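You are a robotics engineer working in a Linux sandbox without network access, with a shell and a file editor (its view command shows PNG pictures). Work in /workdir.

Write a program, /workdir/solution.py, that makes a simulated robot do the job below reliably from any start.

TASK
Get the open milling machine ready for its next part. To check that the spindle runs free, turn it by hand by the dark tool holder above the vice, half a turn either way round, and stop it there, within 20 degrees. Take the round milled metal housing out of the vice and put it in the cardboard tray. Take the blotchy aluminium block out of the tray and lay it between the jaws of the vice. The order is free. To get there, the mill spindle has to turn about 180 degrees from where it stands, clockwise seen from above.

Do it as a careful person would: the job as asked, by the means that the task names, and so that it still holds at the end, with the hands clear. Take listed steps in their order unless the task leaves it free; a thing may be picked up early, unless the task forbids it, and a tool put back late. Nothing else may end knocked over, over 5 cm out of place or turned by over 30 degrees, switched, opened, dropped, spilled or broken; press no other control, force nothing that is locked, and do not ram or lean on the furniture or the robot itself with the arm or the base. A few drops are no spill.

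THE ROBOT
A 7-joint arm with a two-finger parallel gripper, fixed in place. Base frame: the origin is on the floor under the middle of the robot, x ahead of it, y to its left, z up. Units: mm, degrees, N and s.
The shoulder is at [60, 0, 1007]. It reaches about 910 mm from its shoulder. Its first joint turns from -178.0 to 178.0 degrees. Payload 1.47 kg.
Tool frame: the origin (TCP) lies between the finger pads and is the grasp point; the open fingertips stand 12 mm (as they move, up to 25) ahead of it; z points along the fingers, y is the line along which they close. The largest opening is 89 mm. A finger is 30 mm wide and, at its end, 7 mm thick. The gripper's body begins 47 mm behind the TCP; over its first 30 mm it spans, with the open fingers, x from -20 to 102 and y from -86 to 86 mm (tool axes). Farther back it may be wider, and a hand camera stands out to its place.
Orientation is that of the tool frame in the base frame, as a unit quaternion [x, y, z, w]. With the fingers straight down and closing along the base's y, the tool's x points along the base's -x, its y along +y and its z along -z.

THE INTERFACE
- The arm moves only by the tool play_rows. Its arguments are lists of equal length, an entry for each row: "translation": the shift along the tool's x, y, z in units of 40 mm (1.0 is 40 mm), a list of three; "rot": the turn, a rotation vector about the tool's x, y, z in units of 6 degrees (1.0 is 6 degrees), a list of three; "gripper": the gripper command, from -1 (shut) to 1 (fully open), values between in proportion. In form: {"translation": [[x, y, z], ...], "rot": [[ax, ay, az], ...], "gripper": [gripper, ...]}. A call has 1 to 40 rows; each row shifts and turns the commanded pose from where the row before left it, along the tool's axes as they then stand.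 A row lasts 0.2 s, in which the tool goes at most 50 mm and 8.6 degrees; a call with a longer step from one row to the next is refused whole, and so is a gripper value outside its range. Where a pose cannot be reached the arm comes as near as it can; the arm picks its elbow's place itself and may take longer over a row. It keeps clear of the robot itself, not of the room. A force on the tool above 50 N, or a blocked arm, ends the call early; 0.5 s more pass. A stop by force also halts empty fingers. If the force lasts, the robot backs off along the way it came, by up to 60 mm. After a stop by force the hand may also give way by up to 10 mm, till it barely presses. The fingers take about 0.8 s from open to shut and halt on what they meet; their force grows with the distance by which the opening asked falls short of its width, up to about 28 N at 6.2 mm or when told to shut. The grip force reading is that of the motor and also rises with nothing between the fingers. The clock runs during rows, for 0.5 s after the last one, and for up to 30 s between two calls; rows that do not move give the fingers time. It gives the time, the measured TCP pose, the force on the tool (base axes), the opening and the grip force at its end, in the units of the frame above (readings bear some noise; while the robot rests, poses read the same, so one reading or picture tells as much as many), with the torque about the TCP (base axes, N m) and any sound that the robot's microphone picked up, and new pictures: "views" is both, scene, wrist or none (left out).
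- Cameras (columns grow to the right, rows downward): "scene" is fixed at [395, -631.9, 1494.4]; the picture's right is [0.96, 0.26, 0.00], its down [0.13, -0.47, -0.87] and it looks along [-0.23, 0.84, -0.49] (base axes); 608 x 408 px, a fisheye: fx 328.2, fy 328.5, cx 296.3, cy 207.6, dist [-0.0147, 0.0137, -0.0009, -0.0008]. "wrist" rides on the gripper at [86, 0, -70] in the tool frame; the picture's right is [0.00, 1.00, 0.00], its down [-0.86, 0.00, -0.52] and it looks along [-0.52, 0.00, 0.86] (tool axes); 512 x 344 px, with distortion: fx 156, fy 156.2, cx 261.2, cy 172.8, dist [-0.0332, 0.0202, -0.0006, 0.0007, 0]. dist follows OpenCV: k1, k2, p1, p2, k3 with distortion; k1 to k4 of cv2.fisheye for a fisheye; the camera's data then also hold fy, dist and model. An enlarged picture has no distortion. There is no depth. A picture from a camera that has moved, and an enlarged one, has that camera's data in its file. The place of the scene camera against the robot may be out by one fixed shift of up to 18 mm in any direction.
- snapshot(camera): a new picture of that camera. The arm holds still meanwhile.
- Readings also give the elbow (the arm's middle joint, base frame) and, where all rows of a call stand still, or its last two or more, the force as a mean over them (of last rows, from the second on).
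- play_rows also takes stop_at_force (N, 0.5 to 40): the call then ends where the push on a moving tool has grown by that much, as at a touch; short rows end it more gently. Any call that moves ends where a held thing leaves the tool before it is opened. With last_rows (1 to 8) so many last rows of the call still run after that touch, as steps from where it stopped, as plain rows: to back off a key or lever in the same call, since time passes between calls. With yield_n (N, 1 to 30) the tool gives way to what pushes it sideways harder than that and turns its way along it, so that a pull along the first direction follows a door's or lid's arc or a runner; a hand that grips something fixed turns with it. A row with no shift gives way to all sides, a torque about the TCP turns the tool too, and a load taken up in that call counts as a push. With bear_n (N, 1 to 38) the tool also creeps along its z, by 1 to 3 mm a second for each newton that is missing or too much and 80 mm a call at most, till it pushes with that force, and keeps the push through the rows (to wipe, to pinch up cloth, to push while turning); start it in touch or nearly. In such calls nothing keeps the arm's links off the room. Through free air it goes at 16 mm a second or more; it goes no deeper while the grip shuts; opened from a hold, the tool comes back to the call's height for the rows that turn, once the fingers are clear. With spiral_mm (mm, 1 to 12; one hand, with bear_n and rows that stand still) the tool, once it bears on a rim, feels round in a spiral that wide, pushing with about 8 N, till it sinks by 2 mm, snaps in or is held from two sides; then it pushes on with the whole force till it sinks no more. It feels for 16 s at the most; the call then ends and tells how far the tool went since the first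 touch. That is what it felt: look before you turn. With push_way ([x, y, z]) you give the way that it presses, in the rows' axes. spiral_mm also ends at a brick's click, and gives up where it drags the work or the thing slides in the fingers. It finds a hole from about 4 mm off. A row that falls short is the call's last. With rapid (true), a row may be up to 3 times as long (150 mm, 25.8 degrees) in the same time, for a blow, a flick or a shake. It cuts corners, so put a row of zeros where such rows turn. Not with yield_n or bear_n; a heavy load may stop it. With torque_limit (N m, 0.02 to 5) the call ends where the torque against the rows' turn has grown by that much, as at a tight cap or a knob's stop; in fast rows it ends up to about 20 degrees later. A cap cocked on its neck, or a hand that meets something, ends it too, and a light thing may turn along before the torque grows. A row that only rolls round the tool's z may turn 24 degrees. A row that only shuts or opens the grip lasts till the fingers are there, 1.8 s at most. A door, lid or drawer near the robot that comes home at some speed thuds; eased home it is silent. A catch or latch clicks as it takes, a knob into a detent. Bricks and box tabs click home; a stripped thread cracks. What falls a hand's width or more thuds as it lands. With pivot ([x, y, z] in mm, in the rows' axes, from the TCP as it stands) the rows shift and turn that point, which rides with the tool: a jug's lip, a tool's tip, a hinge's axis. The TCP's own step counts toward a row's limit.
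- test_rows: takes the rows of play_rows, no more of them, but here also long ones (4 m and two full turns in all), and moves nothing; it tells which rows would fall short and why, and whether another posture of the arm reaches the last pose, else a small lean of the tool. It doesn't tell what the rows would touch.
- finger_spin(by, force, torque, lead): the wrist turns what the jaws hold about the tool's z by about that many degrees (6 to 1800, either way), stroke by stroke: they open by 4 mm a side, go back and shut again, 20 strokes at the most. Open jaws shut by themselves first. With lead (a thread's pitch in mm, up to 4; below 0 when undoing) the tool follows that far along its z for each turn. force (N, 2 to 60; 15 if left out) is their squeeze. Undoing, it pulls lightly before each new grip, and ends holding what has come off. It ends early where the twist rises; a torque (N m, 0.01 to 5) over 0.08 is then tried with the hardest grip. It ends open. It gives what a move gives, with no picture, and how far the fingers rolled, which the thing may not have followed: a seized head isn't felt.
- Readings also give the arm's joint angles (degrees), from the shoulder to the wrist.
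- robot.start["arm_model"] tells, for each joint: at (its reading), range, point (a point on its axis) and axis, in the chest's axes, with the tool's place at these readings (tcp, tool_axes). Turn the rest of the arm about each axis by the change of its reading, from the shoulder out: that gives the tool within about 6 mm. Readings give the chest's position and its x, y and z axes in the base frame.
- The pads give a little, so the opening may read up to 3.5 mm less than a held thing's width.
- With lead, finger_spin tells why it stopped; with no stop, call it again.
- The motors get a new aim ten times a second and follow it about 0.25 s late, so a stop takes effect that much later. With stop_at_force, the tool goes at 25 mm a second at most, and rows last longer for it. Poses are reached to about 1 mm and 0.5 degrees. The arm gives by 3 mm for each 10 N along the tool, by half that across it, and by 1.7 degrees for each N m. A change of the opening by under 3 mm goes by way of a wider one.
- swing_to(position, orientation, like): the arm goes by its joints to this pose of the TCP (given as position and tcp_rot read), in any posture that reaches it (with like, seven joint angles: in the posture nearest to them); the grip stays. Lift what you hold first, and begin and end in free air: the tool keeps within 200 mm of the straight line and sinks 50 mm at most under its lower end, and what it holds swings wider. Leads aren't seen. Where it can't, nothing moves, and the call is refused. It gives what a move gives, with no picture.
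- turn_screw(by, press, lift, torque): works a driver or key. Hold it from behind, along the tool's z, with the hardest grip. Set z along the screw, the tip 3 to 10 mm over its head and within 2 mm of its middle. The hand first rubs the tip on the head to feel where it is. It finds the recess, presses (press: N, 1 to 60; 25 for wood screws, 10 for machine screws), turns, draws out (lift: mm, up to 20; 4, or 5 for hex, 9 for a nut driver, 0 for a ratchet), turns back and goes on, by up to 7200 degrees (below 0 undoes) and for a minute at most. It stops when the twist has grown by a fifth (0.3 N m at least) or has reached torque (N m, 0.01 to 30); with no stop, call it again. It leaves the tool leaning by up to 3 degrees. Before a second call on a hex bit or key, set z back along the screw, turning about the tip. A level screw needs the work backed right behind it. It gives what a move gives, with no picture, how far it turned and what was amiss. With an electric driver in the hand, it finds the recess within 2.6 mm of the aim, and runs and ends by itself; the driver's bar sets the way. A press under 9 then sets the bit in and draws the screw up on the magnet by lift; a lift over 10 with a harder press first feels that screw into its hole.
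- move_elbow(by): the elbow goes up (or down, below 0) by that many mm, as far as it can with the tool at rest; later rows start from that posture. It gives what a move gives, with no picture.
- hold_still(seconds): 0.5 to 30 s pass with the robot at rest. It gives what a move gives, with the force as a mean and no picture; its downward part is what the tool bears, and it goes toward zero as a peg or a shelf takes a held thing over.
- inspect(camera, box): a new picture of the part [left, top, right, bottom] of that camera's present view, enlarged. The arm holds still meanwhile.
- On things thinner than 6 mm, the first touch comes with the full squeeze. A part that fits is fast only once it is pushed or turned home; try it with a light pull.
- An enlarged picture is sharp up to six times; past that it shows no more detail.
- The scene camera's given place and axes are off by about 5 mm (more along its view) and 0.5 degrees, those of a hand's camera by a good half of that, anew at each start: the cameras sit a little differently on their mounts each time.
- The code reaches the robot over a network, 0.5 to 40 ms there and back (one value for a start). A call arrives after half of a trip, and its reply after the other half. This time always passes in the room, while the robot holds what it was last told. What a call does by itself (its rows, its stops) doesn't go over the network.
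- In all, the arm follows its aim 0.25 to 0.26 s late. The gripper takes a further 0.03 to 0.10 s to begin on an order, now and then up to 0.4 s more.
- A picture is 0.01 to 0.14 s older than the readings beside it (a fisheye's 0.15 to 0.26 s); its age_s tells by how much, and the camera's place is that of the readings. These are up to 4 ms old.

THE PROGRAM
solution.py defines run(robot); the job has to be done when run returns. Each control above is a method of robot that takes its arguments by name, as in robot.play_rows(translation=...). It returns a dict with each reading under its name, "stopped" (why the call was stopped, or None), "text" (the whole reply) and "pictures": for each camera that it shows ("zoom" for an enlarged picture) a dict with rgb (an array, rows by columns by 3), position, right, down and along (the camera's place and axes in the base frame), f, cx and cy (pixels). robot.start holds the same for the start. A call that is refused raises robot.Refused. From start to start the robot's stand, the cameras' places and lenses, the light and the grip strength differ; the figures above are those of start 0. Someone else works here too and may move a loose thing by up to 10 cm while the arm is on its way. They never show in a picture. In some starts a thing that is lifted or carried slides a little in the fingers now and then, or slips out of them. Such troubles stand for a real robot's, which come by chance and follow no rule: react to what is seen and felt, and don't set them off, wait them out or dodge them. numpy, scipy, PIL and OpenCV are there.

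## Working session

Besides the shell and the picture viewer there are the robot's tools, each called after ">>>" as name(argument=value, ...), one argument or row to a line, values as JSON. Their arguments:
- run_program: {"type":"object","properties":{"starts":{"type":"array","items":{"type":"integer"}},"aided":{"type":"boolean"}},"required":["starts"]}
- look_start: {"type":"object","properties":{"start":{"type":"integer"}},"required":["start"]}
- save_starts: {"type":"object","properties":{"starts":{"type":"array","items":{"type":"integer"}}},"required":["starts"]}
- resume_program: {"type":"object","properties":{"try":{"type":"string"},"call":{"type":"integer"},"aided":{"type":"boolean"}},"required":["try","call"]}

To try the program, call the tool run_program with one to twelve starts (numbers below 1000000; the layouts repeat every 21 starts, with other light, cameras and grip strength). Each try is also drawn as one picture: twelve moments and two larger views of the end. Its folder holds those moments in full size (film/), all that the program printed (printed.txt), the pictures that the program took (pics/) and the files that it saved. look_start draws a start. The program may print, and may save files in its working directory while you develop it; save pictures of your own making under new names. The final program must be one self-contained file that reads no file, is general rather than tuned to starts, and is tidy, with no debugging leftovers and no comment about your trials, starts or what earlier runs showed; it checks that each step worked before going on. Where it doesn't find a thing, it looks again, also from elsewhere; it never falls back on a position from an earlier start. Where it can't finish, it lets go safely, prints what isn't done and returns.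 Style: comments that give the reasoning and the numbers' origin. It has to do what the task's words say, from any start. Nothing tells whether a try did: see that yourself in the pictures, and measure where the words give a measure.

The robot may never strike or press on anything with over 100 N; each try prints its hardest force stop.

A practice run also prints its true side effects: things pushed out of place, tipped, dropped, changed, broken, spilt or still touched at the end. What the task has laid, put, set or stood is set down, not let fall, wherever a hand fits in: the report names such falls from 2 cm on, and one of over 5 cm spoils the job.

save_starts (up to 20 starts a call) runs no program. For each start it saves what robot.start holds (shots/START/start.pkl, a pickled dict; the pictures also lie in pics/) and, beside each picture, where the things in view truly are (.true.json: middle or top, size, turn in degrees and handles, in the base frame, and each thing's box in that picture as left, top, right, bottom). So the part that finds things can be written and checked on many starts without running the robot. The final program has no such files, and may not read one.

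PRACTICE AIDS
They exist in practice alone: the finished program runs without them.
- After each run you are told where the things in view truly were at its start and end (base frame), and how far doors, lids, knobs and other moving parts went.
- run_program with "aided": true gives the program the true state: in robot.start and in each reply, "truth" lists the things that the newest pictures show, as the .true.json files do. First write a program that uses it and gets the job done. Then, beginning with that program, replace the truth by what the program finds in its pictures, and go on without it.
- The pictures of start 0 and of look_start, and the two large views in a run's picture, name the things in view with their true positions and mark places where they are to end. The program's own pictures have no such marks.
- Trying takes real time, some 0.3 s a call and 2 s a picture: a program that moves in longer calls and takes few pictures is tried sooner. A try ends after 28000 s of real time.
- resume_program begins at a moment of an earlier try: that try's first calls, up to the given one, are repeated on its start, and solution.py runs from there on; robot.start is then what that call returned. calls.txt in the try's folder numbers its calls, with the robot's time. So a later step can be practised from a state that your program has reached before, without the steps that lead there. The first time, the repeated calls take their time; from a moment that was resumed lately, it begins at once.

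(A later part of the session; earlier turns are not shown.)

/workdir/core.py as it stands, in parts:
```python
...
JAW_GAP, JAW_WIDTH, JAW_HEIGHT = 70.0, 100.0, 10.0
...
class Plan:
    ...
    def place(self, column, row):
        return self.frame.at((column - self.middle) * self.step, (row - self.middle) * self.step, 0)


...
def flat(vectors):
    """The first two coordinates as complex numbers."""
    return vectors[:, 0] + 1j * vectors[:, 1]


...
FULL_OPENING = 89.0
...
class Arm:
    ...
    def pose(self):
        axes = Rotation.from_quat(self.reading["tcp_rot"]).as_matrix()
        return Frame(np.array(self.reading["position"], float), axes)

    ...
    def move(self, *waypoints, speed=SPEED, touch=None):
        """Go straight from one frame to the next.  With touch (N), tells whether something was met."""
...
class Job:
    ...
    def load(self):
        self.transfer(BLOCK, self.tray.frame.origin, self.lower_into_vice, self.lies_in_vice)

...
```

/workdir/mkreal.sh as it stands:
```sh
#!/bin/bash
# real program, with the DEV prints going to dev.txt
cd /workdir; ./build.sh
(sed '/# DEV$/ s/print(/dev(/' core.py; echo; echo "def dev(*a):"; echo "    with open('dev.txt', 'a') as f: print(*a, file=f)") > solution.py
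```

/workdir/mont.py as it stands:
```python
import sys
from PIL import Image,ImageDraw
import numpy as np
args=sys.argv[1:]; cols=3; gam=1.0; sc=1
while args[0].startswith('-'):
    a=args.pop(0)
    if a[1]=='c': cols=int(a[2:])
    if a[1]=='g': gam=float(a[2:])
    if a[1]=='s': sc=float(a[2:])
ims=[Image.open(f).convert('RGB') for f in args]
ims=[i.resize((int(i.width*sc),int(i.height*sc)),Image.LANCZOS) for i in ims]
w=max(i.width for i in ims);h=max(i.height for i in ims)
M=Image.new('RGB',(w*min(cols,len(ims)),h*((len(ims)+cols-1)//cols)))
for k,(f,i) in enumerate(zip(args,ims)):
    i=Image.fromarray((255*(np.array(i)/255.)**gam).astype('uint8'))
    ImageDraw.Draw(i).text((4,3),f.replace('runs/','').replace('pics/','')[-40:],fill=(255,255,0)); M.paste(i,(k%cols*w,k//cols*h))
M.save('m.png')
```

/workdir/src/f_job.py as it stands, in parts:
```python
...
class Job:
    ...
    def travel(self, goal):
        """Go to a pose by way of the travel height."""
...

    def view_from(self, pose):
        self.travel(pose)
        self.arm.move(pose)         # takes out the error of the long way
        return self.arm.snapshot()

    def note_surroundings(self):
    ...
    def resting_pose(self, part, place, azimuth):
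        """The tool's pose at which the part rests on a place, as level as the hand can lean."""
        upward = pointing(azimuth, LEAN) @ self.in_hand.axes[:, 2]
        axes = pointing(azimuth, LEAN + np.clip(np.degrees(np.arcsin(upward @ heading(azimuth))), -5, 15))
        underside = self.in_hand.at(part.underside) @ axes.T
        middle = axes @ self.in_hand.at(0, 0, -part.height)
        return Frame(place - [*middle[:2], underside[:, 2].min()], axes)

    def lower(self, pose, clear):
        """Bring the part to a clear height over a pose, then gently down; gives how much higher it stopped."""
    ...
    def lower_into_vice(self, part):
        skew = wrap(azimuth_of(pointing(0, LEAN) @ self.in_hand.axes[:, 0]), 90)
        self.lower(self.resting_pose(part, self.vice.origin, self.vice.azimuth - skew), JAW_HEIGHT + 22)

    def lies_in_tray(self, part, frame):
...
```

>>> run_program(
  starts=[115,116,117,118,119,120,121,122,123,125,126,145],
)

```text
start 115: the program ran to its end; ended at 247 s after 208 calls; force stops 0; side effects: part was dropped, not set down; milled metal housing was let fall 17 cm into its place; picture: runs/030_start115/film.png
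truly, at the start (base frame, mm): mill spindle middle [502.0, 290.0, 1273.0], turned to 0.0 degrees (shut 0.0, open 360.0); milled metal housing middle [497.0, 285.0, 944.0], turned -135.0 degrees; cardboard tray middle [289.0, -561.0, 886.0], turned -136.0 degrees; tarnished aluminium block middle [268.0, -540.0, 873.0], turned -135.0 degrees; machine vice top [502.0, 290.0, 930.0], turned -135.0 degrees
truly, at the end (base frame, mm): mill spindle middle [502.0, 290.0, 1272.0], turned to 180.8 degrees (shut 0.0, open 360.0); milled metal housing middle [426.0, 81.0, 808.0], turned -152.0 degrees; cardboard tray middle [289.0, -561.0, 886.0], turned -136.0 degrees; machine vice top [502.0, 290.0, 930.0], turned -135.0 degrees; vice jaw middle [541.0, 329.0, 935.0], slid to 0.0 (shut 0.0, open 19.0); vice valve middle [14.0, 368.0, 1070.0], turned to 0.0 degrees (shut 0.0, open 90.0)
truly, parts that move: mill spindle turns from 0 (shut) to 360 (open) degrees: 0 at the start, 0 to 180.8 on the way, 180.8 at the end; console run button slides from 0 (shut) to 2 (open) mm: -0 at the start, -0 to -0 on the way, -0 at the end; vice jaw slides from 0 (shut) to 19 (open) mm: 0 at the start, 0 to 0 on the way, 0 at the end; spindle head slides from 0 (shut) to 250 (open) mm: 0 at the start, 0 to 0.9 on the way, 0.9 at the end; coolant reservoir lid turns from 0 (shut) to 92 (open) degrees: -0 at the start, -0 to -0 on the way, -0 at the end; vice valve turns from 0 (shut) to 90 (open) degrees: 0 at the start, 0 to 0 on the way, 0 at the end
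Trying again: the part slipped out of the fingers
Gave up putting the housing in the tray: the housing was not found
Not done: putting the housing in the tray; laying the block in the vice

start 116: the program ran to its end; ended at 195 s after 131 calls; force stops 0; side effects: none; picture: runs/030_start116/film.png
truly, at the start (base frame, mm): mill spindle middle [467.0, 325.0, 1273.0], turned to 0.0 degrees (shut 0.0, open 360.0); milled metal housing middle [462.0, 320.0, 944.0], turned -135.0 degrees; cardboard tray middle [254.0, -526.0, 886.0], turned -136.0 degrees; tarnished aluminium block middle [233.0, -505.0, 873.0], turned -135.0 degrees; machine vice top [467.0, 325.0, 930.0], turned -135.0 degrees
truly, at the end (base frame, mm): mill spindle middle [467.0, 325.0, 1271.0], turned to 180.9 degrees (shut 0.0, open 360.0); milled metal housing middle [306.0, -586.0, 871.0], turned 144.0 degrees; cardboard tray middle [254.0, -526.0, 886.0], turned -136.0 degrees; tarnished aluminium block middle [467.0, 325.0, 940.0], turned -45.0 degrees; machine vice top [467.0, 325.0, 930.0], turned -135.0 degrees; vice jaw middle [505.0, 364.0, 935.0], slid to 0.0 (shut 0.0, open 19.0); cycle start button middle [-18.0, 407.0, 1290.0], slid to -0.0 (shut 0.0, open 4.0)
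truly, parts that move: mill spindle turns from 0 (shut) to 360 (open) degrees: 0 at the start, 0 to 180.9 on the way, 180.9 at the end; console run button slides from 0 (shut) to 2 (open) mm: -0 at the start, -0 to -0 on the way, -0 at the end; vice jaw slides from 0 (shut) to 19 (open) mm: 0 at the start, 0 to 0 on the way, 0 at the end; vice valve turns from 0 (shut) to 90 (open) degrees: 0 at the start, 0 to 0 on the way, 0 at the end; cycle start button slides from 0 (shut) to 4 (open) mm: -0 at the start, -0 to -0 on the way, -0 at the end; spindle head slides from 0 (shut) to 250 (open) mm: 0 at the start, 0 to 1.3 on the way, 1.3 at the end
The machine is ready.

start 117: the program ran to its end; ended at 190 s after 131 calls; force stops 0; side effects: none; picture: runs/030_start117/film.png
truly, at the start (base frame, mm): mill spindle middle [467.0, 325.0, 1273.0], turned to 0.0 degrees (shut 0.0, open 360.0); milled metal housing middle [462.0, 320.0, 944.0], turned -135.0 degrees; cardboard tray middle [253.0, -526.0, 886.0], turned -136.0 degrees; tarnished aluminium block middle [233.0, -505.0, 873.0], turned -135.0 degrees; machine vice top [467.0, 325.0, 930.0], turned -135.0 degrees; screen console middle [327.0, -201.0, 902.0], turned -135.0 degrees; console run button middle [311.0, -325.0, 940.0], slid to -0.0 (shut 0.0, open 2.0); braided console lead middle [178.0, -187.0, 845.0]
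truly, at the end (base frame, mm): mill spindle middle [467.0, 325.0, 1272.0], turned to 180.2 degrees (shut 0.0, open 360.0); milled metal housing middle [310.0, -584.0, 871.0], turned 146.0 degrees; cardboard tray middle [253.0, -526.0, 886.0], turned -136.0 degrees; tarnished aluminium block middle [464.0, 325.0, 940.0], turned -45.0 degrees; machine vice top [467.0, 325.0, 930.0], turned -135.0 degrees; vice jaw middle [505.0, 364.0, 935.0], slid to 0.0 (shut 0.0, open 19.0); vice valve middle [-21.0, 403.0, 1070.0], turned to 0.0 degrees (shut 0.0, open 90.0); cycle start button middle [-18.0, 407.0, 1290.0], slid to -0.0 (shut 0.0, open 4.0)
truly, parts that move: mill spindle turns from 0 (shut) to 360 (open) degrees: 0 at the start, 0 to 180.2 on the way, 180.2 at the end; console run button slides from 0 (shut) to 2 (open) mm: -0 at the start, -0 to -0 on the way, -0 at the end; vice jaw slides from 0 (shut) to 19 (open) mm: 0 at the start, 0 to 0 on the way, 0 at the end; spindle head slides from 0 (shut) to 250 (open) mm: 0 at the start, 0 to 0.9 on the way, 0.9 at the end; vice valve turns from 0 (shut) to 90 (open) degrees: 0 at the start, 0 to 0 on the way, 0 at the end; cycle start button slides from 0 (shut) to 4 (open) mm: -0 at the start, -0 to -0 on the way, -0 at the end
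The machine is ready.

start 118: the program ran to its end; ended at 190 s after 131 calls; force stops 0; side effects: none; picture: runs/030_start118/film.png
truly, at the start (base frame, mm): mill spindle middle [467.0, 325.0, 1273.0], turned to 0.0 degrees (shut 0.0, open 360.0); milled metal housing middle [462.0, 320.0, 944.0], turned -135.0 degrees; cardboard tray middle [253.0, -526.0, 886.0], turned -136.0 degrees; tarnished aluminium block middle [233.0, -505.0, 873.0], turned -135.0 degrees; machine vice top [467.0, 325.0, 930.0], turned -135.0 degrees; screen console middle [327.0, -201.0, 902.0], turned -135.0 degrees; console run button middle [311.0, -325.0, 940.0], slid to -0.0 (shut 0.0, open 2.0); braided console lead middle [178.0, -187.0, 845.0]
truly, at the end (base frame, mm): mill spindle middle [467.0, 325.0, 1272.0], turned to 179.9 degrees (shut 0.0, open 360.0); milled metal housing middle [312.0, -585.0, 871.0], turned 144.0 degrees; cardboard tray middle [254.0, -526.0, 886.0], turned -136.0 degrees; tarnished aluminium block middle [468.0, 325.0, 940.0], turned -45.0 degrees; machine vice top [467.0, 325.0, 930.0], turned -135.0 degrees; vice jaw middle [505.0, 364.0, 935.0], slid to 0.0 (shut 0.0, open 19.0); vice valve middle [-21.0, 403.0, 1070.0], turned to 0.0 degrees (shut 0.0, open 90.0)
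truly, parts that move: mill spindle turns from 0 (shut) to 360 (open) degrees: 0 at the start, -0.1 to 179.9 on the way, 179.9 at the end; console run button slides from 0 (shut) to 2 (open) mm: -0 at the start, -0 to -0 on the way, -0 at the end; vice jaw slides from 0 (shut) to 19 (open) mm: 0 at the start, 0 to 0 on the way, 0 at the end; vice valve turns from 0 (shut) to 90 (open) degrees: 0 at the start, 0 to 0 on the way, 0 at the end; spindle head slides from 0 (shut) to 250 (open) mm: 0 at the start, 0 to 0.9 on the way, 0.9 at the end
The machine is ready.

start 119: the program ran to its end; ended at 188 s after 131 calls; force stops 0; side effects: none; picture: runs/030_start119/film.png
truly, at the start (base frame, mm): mill spindle middle [467.0, 325.0, 1273.0], turned to 0.0 degrees (shut 0.0, open 360.0); milled metal housing middle [462.0, 320.0, 944.0], turned -135.0 degrees; cardboard tray middle [253.0, -526.0, 886.0], turned -136.0 degrees; tarnished aluminium block middle [233.0, -505.0, 873.0], turned -135.0 degrees; machine vice top [467.0, 325.0, 930.0], turned -135.0 degrees; screen console middle [327.0, -201.0, 902.0], turned -135.0 degrees; console run button middle [311.0, -325.0, 940.0], slid to -0.0 (shut 0.0, open 2.0); braided console lead middle [178.0, -187.0, 845.0]
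truly, at the end (base frame, mm): mill spindle middle [467.0, 325.0, 1272.0], turned to 178.5 degrees (shut 0.0, open 360.0); milled metal housing middle [310.0, -584.0, 871.0], turned 146.0 degrees; cardboard tray middle [254.0, -526.0, 886.0], turned -136.0 degrees; tarnished aluminium block middle [469.0, 326.0, 940.0], turned -46.0 degrees; machine vice top [467.0, 325.0, 930.0], turned -135.0 degrees; vice jaw middle [505.0, 364.0, 935.0], slid to 0.0 (shut 0.0, open 19.0); vice valve middle [-21.0, 403.0, 1070.0], turned to 0.0 degrees (shut 0.0, open 90.0)
truly, parts that move: mill spindle turns from 0 (shut) to 360 (open) degrees: 0 at the start, 0 to 178.5 on the way, 178.5 at the end; console run button slides from 0 (shut) to 2 (open) mm: -0 at the start, -0 to -0 on the way, -0 at the end; vice jaw slides from 0 (shut) to 19 (open) mm: 0 at the start, 0 to 0 on the way, 0 at the end; spindle head slides from 0 (shut) to 250 (open) mm: 0 at the start, 0 to 0.9 on the way, 0.9 at the end; vice valve turns from 0 (shut) to 90 (open) degrees: 0 at the start, 0 to 0 on the way, 0 at the end
The machine is ready.

start 120: the program ran to its end; ended at 186 s after 131 calls; force stops 0; side effects: none; picture: runs/030_start120/film.png
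truly, at the start (base frame, mm): mill spindle middle [467.0, 325.0, 1273.0], turned to 0.0 degrees (shut 0.0, open 360.0); milled metal housing middle [462.0, 320.0, 944.0], turned -135.0 degrees; cardboard tray middle [253.0, -526.0, 886.0], turned -136.0 degrees; tarnished aluminium block middle [233.0, -505.0, 873.0], turned -135.0 degrees; machine vice top [467.0, 325.0, 930.0], turned -135.0 degrees; screen console middle [327.0, -201.0, 902.0], turned -135.0 degrees; console run button middle [311.0, -325.0, 940.0], slid to -0.0 (shut 0.0, open 2.0); braided console lead middle [178.0, -187.0, 845.0]
truly, at the end (base frame, mm): mill spindle middle [467.0, 325.0, 1272.0], turned to 178.4 degrees (shut 0.0, open 360.0); cardboard tray middle [254.0, -526.0, 886.0], turned -136.0 degrees; tarnished aluminium block middle [468.0, 327.0, 940.0], turned -45.0 degrees; machine vice top [467.0, 325.0, 930.0], turned -135.0 degrees; vice jaw middle [505.0, 364.0, 935.0], slid to 0.0 (shut 0.0, open 19.0); vice valve middle [-21.0, 403.0, 1070.0], turned to 0.0 degrees (shut 0.0, open 90.0); cycle start button middle [-18.0, 407.0, 1290.0], slid to -0.0 (shut 0.0, open 4.0)
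truly, parts that move: mill spindle turns from 0 (shut) to 360 (open) degrees: 0 at the start, 0 to 178.4 on the way, 178.4 at the end; console run button slides from 0 (shut) to 2 (open) mm: -0 at the start, -0 to -0 on the way, -0 at the end; vice jaw slides from 0 (shut) to 19 (open) mm: 0 at the start, 0 to 0 on the way, 0 at the end; vice valve turns from 0 (shut) to 90 (open) degrees: 0 at the start, 0 to 0 on the way, 0 at the end; spindle head slides from 0 (shut) to 250 (open) mm: 0 at the start, 0 to 0.8 on the way, 0.8 at the end; cycle start button slides from 0 (shut) to 4 (open) mm: -0 at the start, -0 to -0 on the way, -0 at the end
The machine is ready.

start 121: the program ran to its end; ended at 192 s after 131 calls; force stops 0; side effects: none; picture: runs/030_start121/film.png
truly, at the start (base frame, mm): mill spindle middle [467.0, 325.0, 1273.0], turned to 0.0 degrees (shut 0.0, open 360.0); milled metal housing middle [462.0, 320.0, 944.0], turned -135.0 degrees; cardboard tray middle [253.0, -526.0, 886.0], turned -136.0 degrees; tarnished aluminium block middle [233.0, -505.0, 873.0], turned -135.0 degrees; machine vice top [467.0, 325.0, 930.0], turned -135.0 degrees; screen console middle [327.0, -201.0, 902.0], turned -135.0 degrees; console run button middle [311.0, -325.0, 940.0], slid to -0.0 (shut 0.0, open 2.0); braided console lead middle [178.0, -187.0, 845.0]
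truly, at the end (base frame, mm): mill spindle middle [467.0, 325.0, 1272.0], turned to 177.7 degrees (shut 0.0, open 360.0); milled metal housing middle [312.0, -584.0, 871.0], turned 145.0 degrees; cardboard tray middle [253.0, -526.0, 886.0], turned -136.0 degrees; tarnished aluminium block middle [467.0, 328.0, 940.0], turned -45.0 degrees; machine vice top [467.0, 325.0, 930.0], turned -135.0 degrees; vice jaw middle [505.0, 364.0, 935.0], slid to 0.0 (shut 0.0, open 19.0); cycle start button middle [-18.0, 407.0, 1290.0], slid to -0.0 (shut 0.0, open 4.0)
truly, parts that move: mill spindle turns from 0 (shut) to 360 (open) degrees: 0 at the start, 0 to 177.7 on the way, 177.7 at the end; console run button slides from 0 (shut) to 2 (open) mm: -0 at the start, -0 to -0 on the way, -0 at the end; vice jaw slides from 0 (shut) to 19 (open) mm: 0 at the start, 0 to 0 on the way, 0 at the end; spindle head slides from 0 (shut) to 250 (open) mm: 0 at the start, 0 to 0.9 on the way, 0.9 at the end; cycle start button slides from 0 (shut) to 4 (open) mm: -0 at the start, -0 to -0 on the way, -0 at the end
The machine is ready.

start 122: the program ran to its end; ended at 218 s after 150 calls; force stops 0; side effects: none; picture: runs/030_start122/film.png
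truly, at the start (base frame, mm): mill spindle middle [467.0, 325.0, 1273.0], turned to 0.0 degrees (shut 0.0, open 360.0); milled metal housing middle [462.0, 320.0, 944.0], turned -135.0 degrees; cardboard tray middle [253.0, -526.0, 886.0], turned -136.0 degrees; tarnished aluminium block middle [233.0, -505.0, 873.0], turned -135.0 degrees; machine vice top [467.0, 325.0, 930.0], turned -135.0 degrees; screen console middle [327.0, -201.0, 902.0], turned -135.0 degrees; console run button middle [311.0, -325.0, 940.0], slid to -0.0 (shut 0.0, open 2.0); braided console lead middle [178.0, -187.0, 845.0]
truly, at the end (base frame, mm): mill spindle middle [467.0, 325.0, 1271.0], turned to 181.9 degrees (shut 0.0, open 360.0); milled metal housing middle [310.0, -582.0, 871.0], turned 138.0 degrees; cardboard tray middle [253.0, -526.0, 886.0], turned -136.0 degrees; tarnished aluminium block middle [469.0, 326.0, 940.0], turned -45.0 degrees; machine vice top [467.0, 325.0, 930.0], turned -135.0 degrees; vice jaw middle [505.0, 364.0, 935.0], slid to 0.0 (shut 0.0, open 19.0); cycle start button middle [-18.0, 407.0, 1290.0], slid to -0.0 (shut 0.0, open 4.0)
truly, parts that move: mill spindle turns from 0 (shut) to 360 (open) degrees: 0 at the start, 0 to 181.9 on the way, 181.9 at the end; console run button slides from 0 (shut) to 2 (open) mm: -0 at the start, -0 to -0 on the way, -0 at the end; vice jaw slides from 0 (shut) to 19 (open) mm: 0 at the start, 0 to 0 on the way, 0 at the end; vice valve turns from 0 (shut) to 90 (open) degrees: 0 at the start, 0 to 0 on the way, 0 at the end; spindle head slides from 0 (shut) to 250 (open) mm: 0 at the start, 0 to 1.3 on the way, 1.3 at the end; cycle start button slides from 0 (shut) to 4 (open) mm: -0 at the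 start, -0 to -0 on the way, -0 at the end
Trying again: the part slipped out of the fingers
The machine is ready.

start 123: the program ran to its end; ended at 250 s after 169 calls; force stops 0; side effects: none; picture: runs/030_start123/film.png
truly, at the start (base frame, mm): mill spindle middle [467.0, 325.0, 1273.0], turned to 0.0 degrees (shut 0.0, open 360.0); milled metal housing middle [462.0, 320.0, 944.0], turned -135.0 degrees; cardboard tray middle [253.0, -526.0, 886.0], turned -136.0 degrees; tarnished aluminium block middle [233.0, -505.0, 873.0], turned -135.0 degrees; machine vice top [467.0, 325.0, 930.0], turned -135.0 degrees; screen console middle [327.0, -201.0, 902.0], turned -135.0 degrees; console run button middle [311.0, -325.0, 940.0], slid to -0.0 (shut 0.0, open 2.0); braided console lead middle [178.0, -187.0, 845.0]
truly, at the end (base frame, mm): mill spindle middle [467.0, 325.0, 1272.0], turned to 178.1 degrees (shut 0.0, open 360.0); milled metal housing middle [333.0, -571.0, 871.0], turned 139.0 degrees; cardboard tray middle [254.0, -526.0, 886.0], turned -136.0 degrees; tarnished aluminium block middle [463.0, 323.0, 940.0], turned -45.0 degrees; machine vice top [467.0, 325.0, 930.0], turned -135.0 degrees; vice jaw middle [505.0, 364.0, 935.0], slid to 0.0 (shut 0.0, open 19.0)
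truly, parts that move: mill spindle turns from 0 (shut) to 360 (open) degrees: 0 at the start, 0 to 178.1 on the way, 178.1 at the end; console run button slides from 0 (shut) to 2 (open) mm: -0 at the start, -0 to -0 on the way, -0 at the end; vice jaw slides from 0 (shut) to 19 (open) mm: 0 at the start, 0 to 0 on the way, 0 at the end; spindle head slides from 0 (shut) to 250 (open) mm: 0 at the start, 0 to 0.9 on the way, 0.9 at the end
Trying again: the part slipped out of the fingers
Trying again: the part slipped out of the fingers
Trying again: the part slipped out of the fingers
The machine is ready.

start 125: the program ran to its end; ended at 185 s after 131 calls; force stops 0; side effects: none; picture: runs/030_start125/film.png
truly, at the start (base frame, mm): mill spindle middle [467.0, 325.0, 1273.0], turned to 0.0 degrees (shut 0.0, open 360.0); milled metal housing middle [462.0, 320.0, 944.0], turned -135.0 degrees; cardboard tray middle [253.0, -526.0, 886.0], turned -136.0 degrees; tarnished aluminium block middle [233.0, -505.0, 873.0], turned -135.0 degrees; machine vice top [467.0, 325.0, 930.0], turned -135.0 degrees; screen console middle [327.0, -201.0, 902.0], turned -135.0 degrees; console run button middle [311.0, -325.0, 940.0], slid to -0.0 (shut 0.0, open 2.0); braided console lead middle [178.0, -187.0, 845.0]
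truly, at the end (base frame, mm): mill spindle middle [467.0, 325.0, 1272.0], turned to 178.6 degrees (shut 0.0, open 360.0); milled metal housing middle [312.0, -588.0, 871.0], turned 145.0 degrees; cardboard tray middle [254.0, -526.0, 886.0], turned -136.0 degrees; tarnished aluminium block middle [466.0, 324.0, 940.0], turned -45.0 degrees; machine vice top [467.0, 325.0, 930.0], turned -135.0 degrees; vice jaw middle [505.0, 364.0, 935.0], slid to 0.0 (shut 0.0, open 19.0)
truly, parts that move: mill spindle turns from 0 (shut) to 360 (open) degrees: 0 at the start, 0 to 178.6 on the way, 178.6 at the end; console run button slides from 0 (shut) to 2 (open) mm: -0 at the start, -0 to -0 on the way, -0 at the end; vice jaw slides from 0 (shut) to 19 (open) mm: 0 at the start, 0 to 0 on the way, 0 at the end; spindle head slides from 0 (shut) to 250 (open) mm: 0 at the start, 0 to 0.9 on the way, 0.9 at the end
The machine is ready.

start 126: the program ran to its end; ended at 186 s after 131 calls; force stops 0; side effects: none; picture: runs/030_start126/film.png
truly, at the start (base frame, mm): milled metal housing middle [426.0, 355.0, 944.0], turned -135.0 degrees; cardboard tray middle [218.0, -491.0, 886.0], turned -136.0 degrees; tarnished aluminium block middle [197.0, -469.0, 873.0], turned -135.0 degrees; machine vice top [431.0, 361.0, 930.0], turned -135.0 degrees; screen console middle [292.0, -166.0, 902.0], turned -135.0 degrees; console run button middle [276.0, -290.0, 940.0], slid to -0.0 (shut 0.0, open 2.0)
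truly, at the end (base frame, mm): mill spindle middle [431.0, 361.0, 1272.0], turned to 178.7 degrees (shut 0.0, open 360.0); milled metal housing middle [274.0, -548.0, 871.0], turned 135.0 degrees; cardboard tray middle [218.0, -491.0, 886.0], turned -136.0 degrees; tarnished aluminium block middle [429.0, 358.0, 940.0], turned -45.0 degrees; machine vice top [431.0, 361.0, 930.0], turned -135.0 degrees; vice jaw middle [470.0, 399.0, 935.0], slid to 0.0 (shut 0.0, open 19.0)
truly, parts that move: console run button slides from 0 (shut) to 2 (open) mm: -0 at the start, -0 to -0 on the way, -0 at the end; vice jaw slides from 0 (shut) to 19 (open) mm: 0 at the start, 0 to 0 on the way, 0 at the end; spindle head slides from 0 (shut) to 250 (open) mm: 0 at the start, 0 to 0.9 on the way, 0.9 at the end; mill spindle turns from 0 (shut) to 360 (open) degrees: 0 at the start, 0 to 178.7 on the way, 178.7 at the end
The machine is ready.

start 145: the program ran to its end; ended at 199 s after 143 calls; force stops 0; side effects: none; picture: runs/030_start145/film.png
truly, at the start (base frame, mm): mill spindle middle [250.0, 610.0, 1273.0], turned to 0.0 degrees (shut 0.0, open 360.0); milled metal housing middle [250.0, 603.0, 944.0], turned -90.0 degrees; cardboard tray middle [701.0, -143.0, 886.0], turned -91.0 degrees; tarnished aluminium block middle [671.0, -142.0, 873.0], turned -90.0 degrees; machine vice top [250.0, 610.0, 930.0], turned -90.0 degrees; braided console lead middle [408.0, 44.0, 845.0]; console run button middle [600.0, 40.0, 940.0], slid to -0.0 (shut 0.0, open 2.0); screen console middle [524.0, 139.0, 902.0], turned -90.0 degrees
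truly, at the end (base frame, mm): mill spindle middle [250.0, 610.0, 1272.0], turned to 178.3 degrees (shut 0.0, open 360.0); cardboard tray middle [701.0, -143.0, 886.0], turned -91.0 degrees; tarnished aluminium block middle [249.0, 607.0, 940.0], turned 0.0 degrees; machine vice top [250.0, 610.0, 930.0], turned -90.0 degrees; vice valve middle [-150.0, 320.0, 1070.0], turned to 0.0 degrees (shut 0.0, open 90.0); vice jaw middle [250.0, 665.0, 935.0], slid to 0.0 (shut 0.0, open 19.0); program dial middle [-260.0, 319.0, 1165.0], turned to 0.0 degrees (shut 0.0, open 90.0); coolant reservoir lid middle [-150.0, 287.0, 826.0], turned to -0.0 degrees (shut 0.0, open 92.0)
truly, parts that move: mill spindle turns from 0 (shut) to 360 (open) degrees: 0 at the start, -0.3 to 178.3 on the way, 178.3 at the end; console run button slides from 0 (shut) to 2 (open) mm: -0 at the start, -0 to -0 on the way, -0 at the end; vice jaw slides from 0 (shut) to 19 (open) mm: 0 at the start, 0 to 0 on the way, 0 at the end; coolant reservoir lid turns from 0 (shut) to 92 (open) degrees: -0 at the start, -0 to -0 on the way, -0 at the end; spindle head slides from 0 (shut) to 250 (open) mm: 0 at the start, 0 to 0.9 on the way, 0.9 at the end; vice valve turns from 0 (shut) to 90 (open) degrees: 0 at the start, 0 to 0 on the way, 0 at the end; program dial turns from 0 (shut) to 90 (open) degrees: 0 at the start, 0 to 0 on the way, 0 at the end
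The machine is ready.
```

```bash
cd /workdir; for s in 115 122 123; do echo == $s; grep -v "^tray\|^vice\|^nut\|confirm" runs/030_start$s/dev.txt | cut -c1-200 | head -70; done; ls runs/030_start115/pics | grep png | tail -62 | tr '\n' ' '
```

```text
== 115
turned 180 177
  examine 105.8 [ 0.  0. 17.] 35 0.95
  examine 107.1 [ 1. -1. 22.] 15 0.8
found housing [ 1. -1. 17.] 180 tilt 1 0.8 t 107.1
  examine 113.2 [ 1. -1. 17.] 15 0.94
grasp [ 2. -1. 29.] -10 51.1 0.94 dz -2.1
at [-131. -186.   86.]
changes [(-389, -153, 40, 0.98), (-262, -34, 40, 0.98), (-354, -69, -120, 0.97), (-460, -139, -120, 0.97), (-264, 196, -120, 0.96), (-622, -96, -120, 0.96), (-279, 48, -120, 0.94)]
  examine 150.9 [-389. -153.   45.] 35 0.46
  examine 150.9 [-424. -232.   44.] 12 0.71
  examine 156.3 [-423. -229.   47.] 15 0.55
  examine 160.0 [-262.  -34.   45.] 35 0.43
  examine 160.0 [-307.   -5.   26.] 12 0.48
  examine 160.0 [-226.  -81.    1.] 12 0.37
  examine 160.0 [-290.   -8.   31.] 12 0.43
  examine 160.0 [-386.  -20.    6.] 12 0.33
  examine 160.0 [-218.  -74.   -5.] 12 0.39
  examine 160.0 [-276. -112.    6.] 12 0.36
  examine 160.0 [-314.  -12.   26.] 12 0.45
  examine 160.0 [-320.  -41.   40.] 12 0.27
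  examine 169.8 [-354.  -69. -115.] 35 0.33
  examine 169.8 [-393.  -27. -119.] 12 0.47
  examine 169.8 [-372.  -46.  -72.] 12 0.38
  examine 169.8 [-370.  -37.  -79.] 12 0.43
  examine 169.8 [-367.   28. -165.] 12 0.39
  examine 169.8 [-377.  -54.  -72.] 12 0.36
  examine 169.8 [-370.  -25. -103.] 12 0.4
  examine 169.8 [-390.  -51.  -95.] 12 0.33
  examine 169.8 [-390.  -14. -137.] 12 0.47
  examine 177.9 [-460. -139. -115.] 35 0.32
  examine 177.9 [-512. -218. -165.] 12 0.38
  examine 177.9 [-528. -219. -165.] 12 0.34
  examine 177.9 [-494. -215. -155.] 12 0.34
  examine 177.9 [-484.  -73. -119.] 12 0.41
  examine 177.9 [-476. -217. -165.] 12 0.3
  examine 177.9 [-485. -211.  -65.] 12 0.28
  examine 177.9 [-468. -104.  -65.] 12 0.39
  examine 177.9 [-477. -212.  -87.] 12 0.26
  examine 192.8 [-264.  196. -115.] 35 0.27
  examine 192.8 [-211.  255. -165.] 12 0.41
  examine 192.8 [-329.  278. -128.] 12 0.26
  examine 192.8 [-276.  262.  -95.] 12 0.37
  examine 192.8 [-218.  206.  -79.] 12 0.34
  examine 192.8 [-220.  214. -146.] 12 0.35
  examine 192.8 [-225.  248.  -72.] 12 0.27
  examine 192.8 [-275.  255. -165.] 12 0.31
  examine 192.8 [-313.  265.  -95.] 12 0.26
  examine 203.7 [-622.  -96. -115.] 35 0.34
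  examine 203.7 [-624.  -67.  -72.] 12 0.38
  examine 203.7 [-626.  -90.  -65.] 12 0.36
  examine 203.7 [-616.  -83.  -87.] 12 0.34
  examine 203.7 [-635.  -87.  -65.] 12 0.36
  examine 203.7 [-572. -165. -165.] 12 0.4
  examine 203.7 [-621.  -52. -146.] 12 0.28
  examine 203.7 [-709.  -78.  -95.] 12 0.3
  examine 203.7 [-572.  -72. -155.] 12 0.33
  examine 213.5 [-279.   48. -115.] 35 0.36
  examine 213.5 [-333.   71. -111.] 12 0.4
  examine 213.5 [-315.   62. -103.] 12 0.44
  examine 213.5 [-307.   70.  -65.] 12 0.44
  examine 213.5 [-313.   52.  -79.] 12 0.43
  examine 213.5 [-333.   51. -119.] 12 0.37
  examine 213.5 [-315.   83. -103.] 12 0.35
  examine 213.5 [-326.   75. -155.] 12 0.34
  examine 213.5 [-271.    6. -165.] 12 0.29
  examine 225.4 [-752. -319.  -49.] 35 0.0
  examine 225.4 [-758. -410.  -36.] 12 0.36
  examine 225.4 [-748. -408.  -24.] 12 0.41
  examine 225.4 [-745. -405.  -48.] 12 0.33
  examine 225.4 [-740. -410.  -48.] 12 0.39
== 122
turned 180 179
  examine 103.7 [ 0.  0. 17.] 35 0.84
  examine 105.2 [ 1. -0. 22.] 15 0.83
found housing [ 1. -0. 20.] 180 tilt 2 0.83 t 105.2
  examine 111.2 [ 1. -0. 20.] 15 0.91
grasp [ 2. -1. 30.] -11 50.6 0.91 dz -0.5
at [ 1.  0. 54.]
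  examine 133.3 [ 1.  0. 17.] 35 0.88
  examine 134.8 [ 0. -1. 22.] 15 0.81
found housing [ 0. -1. 20.] 178 tilt 1 0.81 t 134.8
  examine 140.7 [ 0. -1. 20.] 15 0.94
grasp [ 2.  2. 30.] -2 51.0 0.94 dz -0.3
touch 3.2
  examine 174.7 [-749. -546.  -44.] 35 1.0
  examine 176.0 [-750. -541.  -49.] 15 0.97
found housing [-750. -541.  -50.] 94 tilt 1 0.97 t 176.0
  examine 180.9 [-750. -454.  -45.] 35 0.97
  examine 182.1 [-750. -424.  -48.] 15 0.98
found block [-750. -424.  -47.] 0 tilt 3 0.98 t 182.1
  examine 189.6 [-750. -424.  -47.] 15 0.95
grasp [-752. -426.  -39.] -90 63.5 0.95 dz 0.8
touch 17.0
  examine 213.0 [ 3. -0. 19.] 35 0.91
  examine 214.4 [ 2. -1. 20.] 15 0.94
found block [ 2. -1. 19.] 90 tilt 1 0.94 t 214.4
218.2
== 123
turned 179 168
  examine 106.1 [ 0.  0. 17.] 35 0.9
  examine 108.2 [ 1. -0. 22.] 15 0.84
found housing [ 1. -0. 19.] 180 tilt 1 0.84 t 108.2
  examine 114.2 [ 1. -0. 19.] 15 0.91
grasp [ 2. -1. 30.] -10 50.9 0.91 dz 0.2
at [ 1. -1. 86.]
  examine 134.6 [ 1. -1. 17.] 35 0.92
  examine 136.0 [ 2. -3. 21.] 15 0.85
found housing [ 2. -3. 20.] 178 tilt 1 0.85 t 136.0
  examine 142.0 [ 2. -3. 20.] 15 0.9
grasp [ 5. -1. 30.] -2 51.0 0.9 dz -0.2
at [ 5. -2. 55.]
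  examine 164.6 [ 5. -2. 17.] 35 0.86
  examine 166.1 [ 1. -5. 22.] 15 0.85
found housing [ 1. -5. 19.] 179 tilt 1 0.85 t 166.1
  examine 172.0 [ 1. -5. 19.] 15 0.91
grasp [ 2. -7. 30.] -12 51.2 0.91 dz 0.3
at [-752. -544.  -28.]
  examine 205.0 [-750. -544.  -44.] 35 0.99
  examine 206.3 [-728. -548.  -48.] 15 0.97
found housing [-728. -548.  -50.] 94 tilt 1 0.97 t 206.3
  examine 211.2 [-751. -451.  -42.] 35 0.97
  examine 212.4 [-752. -422.  -47.] 15 0.97
found block [-752. -422.  -47.] 0 tilt 3 0.97 t 212.4
  examine 220.0 [-752. -422.  -47.] 15 0.96
grasp [-753. -427.  -40.] -90 63.7 0.96 dz 0.4
touch 6.7
  examine 245.4 [ 2.  1. 19.] 35 0.91
  examine 246.7 [-4.  1. 20.] 15 0.96
found block [-4.  1. 19.] 90 tilt 0 0.96 t 246.7
250.4
157_zoom.png 158_zoom.png 159_zoom.png 160_zoom.png 163_zoom.png 164_zoom.png 166_zoom.png 167_zoom.png 168_zoom.png 169_zoom.png 170_zoom.png 171_zoom.png 172_zoom.png 173_zoom.png 177_zoom.png 178_zoom.png 179_zoom.png 180_zoom.png 181_zoom.png 182_zoom.png 183_zoom.png 184_zoom.png 185_zoom.png 186_zoom.png 190_zoom.png 191_zoom.png 192_zoom.png 193_zoom.png 194_zoom.png 195_zoom.png 196_zoom.png 197_zoom.png 198_zoom.png 199_zoom.png 202_zoom.png 203_zoom.png 204_zoom.png 206_zoom.png 207_zoom.png 208_zoom.png 209_zoom.png 210_zoom.png 211_zoom.png 212_zoom.png 215_zoom.png 216_zoom.png 217_zoom.png 218_zoom.png 219_zoom.png 220_zoom.png 222_zoom.png 223_zoom.png 226_zoom.png 227_zoom.png 228_zoom.png 229_zoom.png 230_zoom.png 231_zoom.png 232_zoom.png 233_zoom.png 234_zoom.png 235_zoom.png 
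```

```bash
cd /workdir; p=runs/030_start115/pics; w=($(ls $p/*_wrist.png)); echo ${w[@]##*/}; python - <<'EOF'
import json,glob,numpy as np
for f in sorted(glob.glob('/workdir/runs/030_start115/pics/*_wrist.json')):
    d=json.load(open(f)); print(f[-14:-11],np.round(d['position'],1),np.round(d['along'],3),np.round(d['right'],3))
EOF
```

```text
000_wrist.png 001_wrist.png 074_wrist.png 078_wrist.png 081_wrist.png 085_wrist.png 087_wrist.png 090_wrist.png 115_wrist.png 119_wrist.png 123_wrist.png 126_wrist.png
000 [ 233.1   15.9 1452.5] [ 0.519  0.001 -0.855] [-0.001  1.     0.001]
001 [ 233.1   15.9 1452.5] [ 0.519  0.001 -0.855] [-0.001  1.     0.   ]
074 [ 399.6  223.1 1226.5] [-0.015 -0.01  -1.   ] [ 0.544 -0.839  0.001]
078 [ 467.    -6.4 1226.9] [-0.019  0.    -1.   ] [-0.019 -1.     0.   ]
081 [ 393.7 -234.  1227.3] [-0.02   0.013 -1.   ] [-0.577 -0.817  0.001]
085 [ 202.7 -380.2 1226.4] [-0.005  0.018 -1.   ] [-0.936 -0.352 -0.002]
087 [ 243.5 -485.8 1179.1] [-0.005  0.019 -1.   ] [-0.933 -0.359 -0.002]
090 [ 254.8 -525.4 1179.4] [-0.01   0.013 -1.   ] [-0.714 -0.701 -0.001]
115 [ 399.7  223.8 1227.2] [-0.019 -0.01  -1.   ] [ 0.548 -0.837 -0.001]
119 [ 467.    -5.7 1227.1] [-0.022  0.007 -1.   ] [-0.015 -1.    -0.006]
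123 [ 392.8 -233.2 1227.3] [-0.015  0.005 -1.   ] [-0.575 -0.818  0.004]
126 [ 204.  -379.8 1226. ] [-0.012  0.019 -1.   ] [-0.933 -0.359  0.004]
```

```bash
cd /workdir; p=runs/030_start115/pics; python mont.py -s0.8 -g0.7 $p/074_wrist.png $p/078_wrist.png $p/081_wrist.png $p/115_wrist.png $p/119_wrist.png $p/123_wrist.png
```

```text
(no output)
```

View /workdir/m.png

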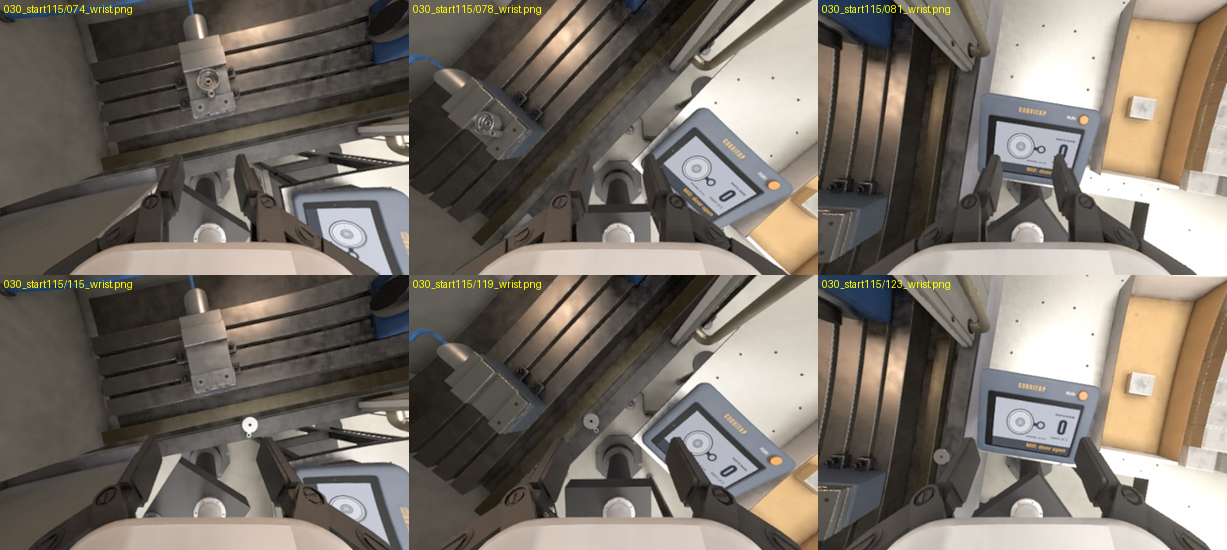

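```bash
cd /workdir; python - <<'EOF'
p='src/f_job.py'; s=open(p).read()
def rep(a,b):
    global s
    assert s.count(a)==1,(a,s.count(a)); s=s.replace(a,b)
rep('''    def view_from(self, pose):
        self.travel(pose)
''','''    def view_from(self, pose):
        """A picture that can be taken again just so, with the fingers too in the same place."""
        self.arm.opening = FULL_OPENING
        self.travel(pose)
''')
rep('''        self.lower(self.resting_pose(part, self.vice.origin, self.vice.azimuth - skew), JAW_HEIGHT + 22)
''','''        pose = self.resting_pose(part, self.vice.origin, self.vice.azimuth - skew)
        if self.lower(pose, JAW_HEIGHT + 22) > 5:
            # It has swung in the fingers and stands on an edge; some 10 N turn it back until it lies flat.
            self.arm.move(pose, speed=12.0, touch=10)
            print('pressed', round(self.arm.pose.origin[2] - pose.origin[2], 1))  # DEV
''')
open(p,'w').write(s)
EOF
./mkreal.sh
```

```text
(no output)
```

>>> run_program(
  starts=[115,100,122,124],
)

```text
start 115: the program ran to its end; ended at 194 s after 132 calls; force stops 0; side effects: none; picture: runs/031_start115/film.png
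truly, at the start (base frame, mm): mill spindle middle [502.0, 290.0, 1273.0], turned to 0.0 degrees (shut 0.0, open 360.0); milled metal housing middle [497.0, 285.0, 944.0], turned -135.0 degrees; cardboard tray middle [289.0, -561.0, 886.0], turned -136.0 degrees; tarnished aluminium block middle [268.0, -540.0, 873.0], turned -135.0 degrees; machine vice top [502.0, 290.0, 930.0], turned -135.0 degrees
truly, at the end (base frame, mm): mill spindle middle [502.0, 290.0, 1272.0], turned to 179.4 degrees (shut 0.0, open 360.0); cardboard tray middle [289.0, -561.0, 886.0], turned -136.0 degrees; tarnished aluminium block middle [503.0, 293.0, 940.0], turned -45.0 degrees; machine vice top [502.0, 290.0, 930.0], turned -135.0 degrees; vice jaw middle [541.0, 329.0, 935.0], slid to 0.0 (shut 0.0, open 19.0); vice valve middle [14.0, 368.0, 1070.0], turned to 0.0 degrees (shut 0.0, open 90.0)
truly, parts that move: mill spindle turns from 0 (shut) to 360 (open) degrees: 0 at the start, -0.1 to 179.4 on the way, 179.4 at the end; console run button slides from 0 (shut) to 2 (open) mm: -0 at the start, -0 to -0 on the way, -0 at the end; vice jaw slides from 0 (shut) to 19 (open) mm: 0 at the start, 0 to 0 on the way, 0 at the end; spindle head slides from 0 (shut) to 250 (open) mm: 0 at the start, 0 to 0.9 on the way, 0.9 at the end; vice valve turns from 0 (shut) to 90 (open) degrees: 0 at the start, 0 to 0 on the way, 0 at the end
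The machine is ready.

start 100: the program ran to its end; ended at 193 s after 131 calls; force stops 0; side effects: none; picture: runs/031_start100/film.png
truly, at the start (base frame, mm): mill spindle middle [467.0, 325.0, 1273.0], turned to 0.0 degrees (shut 0.0, open 360.0); milled metal housing middle [462.0, 320.0, 944.0], turned -135.0 degrees; cardboard tray middle [253.0, -526.0, 886.0], turned -136.0 degrees; tarnished aluminium block middle [233.0, -505.0, 873.0], turned -135.0 degrees; machine vice top [467.0, 325.0, 930.0], turned -135.0 degrees; screen console middle [327.0, -201.0, 902.0], turned -135.0 degrees; console run button middle [311.0, -325.0, 940.0], slid to -0.0 (shut 0.0, open 2.0); braided console lead middle [178.0, -187.0, 845.0]
truly, at the end (base frame, mm): mill spindle middle [467.0, 325.0, 1272.0], turned to 179.6 degrees (shut 0.0, open 360.0); milled metal housing middle [310.0, -585.0, 871.0], turned 144.0 degrees; cardboard tray middle [253.0, -526.0, 886.0], turned -136.0 degrees; tarnished aluminium block middle [468.0, 326.0, 940.0], turned -45.0 degrees; machine vice top [467.0, 325.0, 930.0], turned -135.0 degrees; vice jaw middle [505.0, 364.0, 935.0], slid to 0.0 (shut 0.0, open 19.0)
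truly, parts that move: mill spindle turns from 0 (shut) to 360 (open) degrees: 0 at the start, 0 to 179.6 on the way, 179.6 at the end; console run button slides from 0 (shut) to 2 (open) mm: -0 at the start, -0 to -0 on the way, -0 at the end; vice jaw slides from 0 (shut) to 19 (open) mm: 0 at the start, 0 to 0 on the way, 0 at the end; spindle head slides from 0 (shut) to 250 (open) mm: 0 at the start, 0 to 1 on the way, 1 at the end
The machine is ready.

start 122: the program ran to its end; ended at 192 s after 131 calls; force stops 0; side effects: none; picture: runs/031_start122/film.png
truly, at the start (base frame, mm): mill spindle middle [467.0, 325.0, 1273.0], turned to 0.0 degrees (shut 0.0, open 360.0); milled metal housing middle [462.0, 320.0, 944.0], turned -135.0 degrees; cardboard tray middle [253.0, -526.0, 886.0], turned -136.0 degrees; tarnished aluminium block middle [233.0, -505.0, 873.0], turned -135.0 degrees; machine vice top [467.0, 325.0, 930.0], turned -135.0 degrees; screen console middle [327.0, -201.0, 902.0], turned -135.0 degrees; console run button middle [311.0, -325.0, 940.0], slid to -0.0 (shut 0.0, open 2.0); braided console lead middle [178.0, -187.0, 845.0]
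truly, at the end (base frame, mm): mill spindle middle [467.0, 325.0, 1271.0], turned to 179.6 degrees (shut 0.0, open 360.0); milled metal housing middle [312.0, -583.0, 871.0], turned 144.0 degrees; cardboard tray middle [254.0, -526.0, 886.0], turned -136.0 degrees; tarnished aluminium block middle [467.0, 326.0, 940.0], turned -45.0 degrees; machine vice top [467.0, 325.0, 930.0], turned -135.0 degrees; vice jaw middle [505.0, 364.0, 935.0], slid to 0.0 (shut 0.0, open 19.0); cycle start button middle [-18.0, 407.0, 1290.0], slid to -0.0 (shut 0.0, open 4.0)
truly, parts that move: mill spindle turns from 0 (shut) to 360 (open) degrees: 0 at the start, 0 to 179.6 on the way, 179.6 at the end; console run button slides from 0 (shut) to 2 (open) mm: -0 at the start, -0 to -0 on the way, -0 at the end; vice jaw slides from 0 (shut) to 19 (open) mm: 0 at the start, 0 to 0 on the way, 0 at the end; vice valve turns from 0 (shut) to 90 (open) degrees: 0 at the start, 0 to 0 on the way, 0 at the end; spindle head slides from 0 (shut) to 250 (open) mm: 0 at the start, 0 to 1.2 on the way, 1.2 at the end; cycle start button slides from 0 (shut) to 4 (open) mm: -0 at the start, -0 to -0 on the way, -0 at the end
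The machine is ready.

start 124: the program ran to its end; ended at 207 s after 159 calls; force stops 0; side effects: none; picture: runs/031_start124/film.png
truly, at the start (base frame, mm): milled metal housing middle [250.0, 603.0, 944.0], turned -90.0 degrees; cardboard tray middle [701.0, -143.0, 886.0], turned -91.0 degrees; tarnished aluminium block middle [671.0, -142.0, 873.0], turned -90.0 degrees; machine vice top [250.0, 610.0, 930.0], turned -90.0 degrees; console run button middle [600.0, 40.0, 940.0], slid to -0.0 (shut 0.0, open 2.0); screen console middle [524.0, 139.0, 902.0], turned -90.0 degrees; braided console lead middle [408.0, 44.0, 845.0]
truly, at the end (base frame, mm): milled metal housing middle [784.0, -147.0, 871.0], turned -161.0 degrees; cardboard tray middle [701.0, -143.0, 886.0], turned -91.0 degrees; tarnished aluminium block middle [250.0, 611.0, 940.0], turned 0.0 degrees; machine vice top [250.0, 610.0, 930.0], turned -90.0 degrees; vice valve middle [-150.0, 320.0, 1070.0], turned to 0.0 degrees (shut 0.0, open 90.0); vice jaw middle [250.0, 665.0, 935.0], slid to 0.0 (shut 0.0, open 19.0); coolant reservoir lid middle [-150.0, 287.0, 826.0], turned to -0.0 degrees (shut 0.0, open 92.0)
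truly, parts that move: console run button slides from 0 (shut) to 2 (open) mm: -0 at the start, -0 to -0 on the way, -0 at the end; vice jaw slides from 0 (shut) to 19 (open) mm: 0 at the start, 0 to 0 on the way, 0 at the end; coolant reservoir lid turns from 0 (shut) to 92 (open) degrees: -0 at the start, -0 to -0 on the way, -0 at the end; mill spindle turns from 0 (shut) to 360 (open) degrees: 0 at the start, 0 to 179.1 on the way, 179.1 at the end; spindle head slides from 0 (shut) to 250 (open) mm: 0 at the start, 0 to 0.8 on the way, 0.8 at the end; vice valve turns from 0 (shut) to 90 (open) degrees: 0 at the start, 0 to 0 on the way, 0 at the end
The machine is ready.
```

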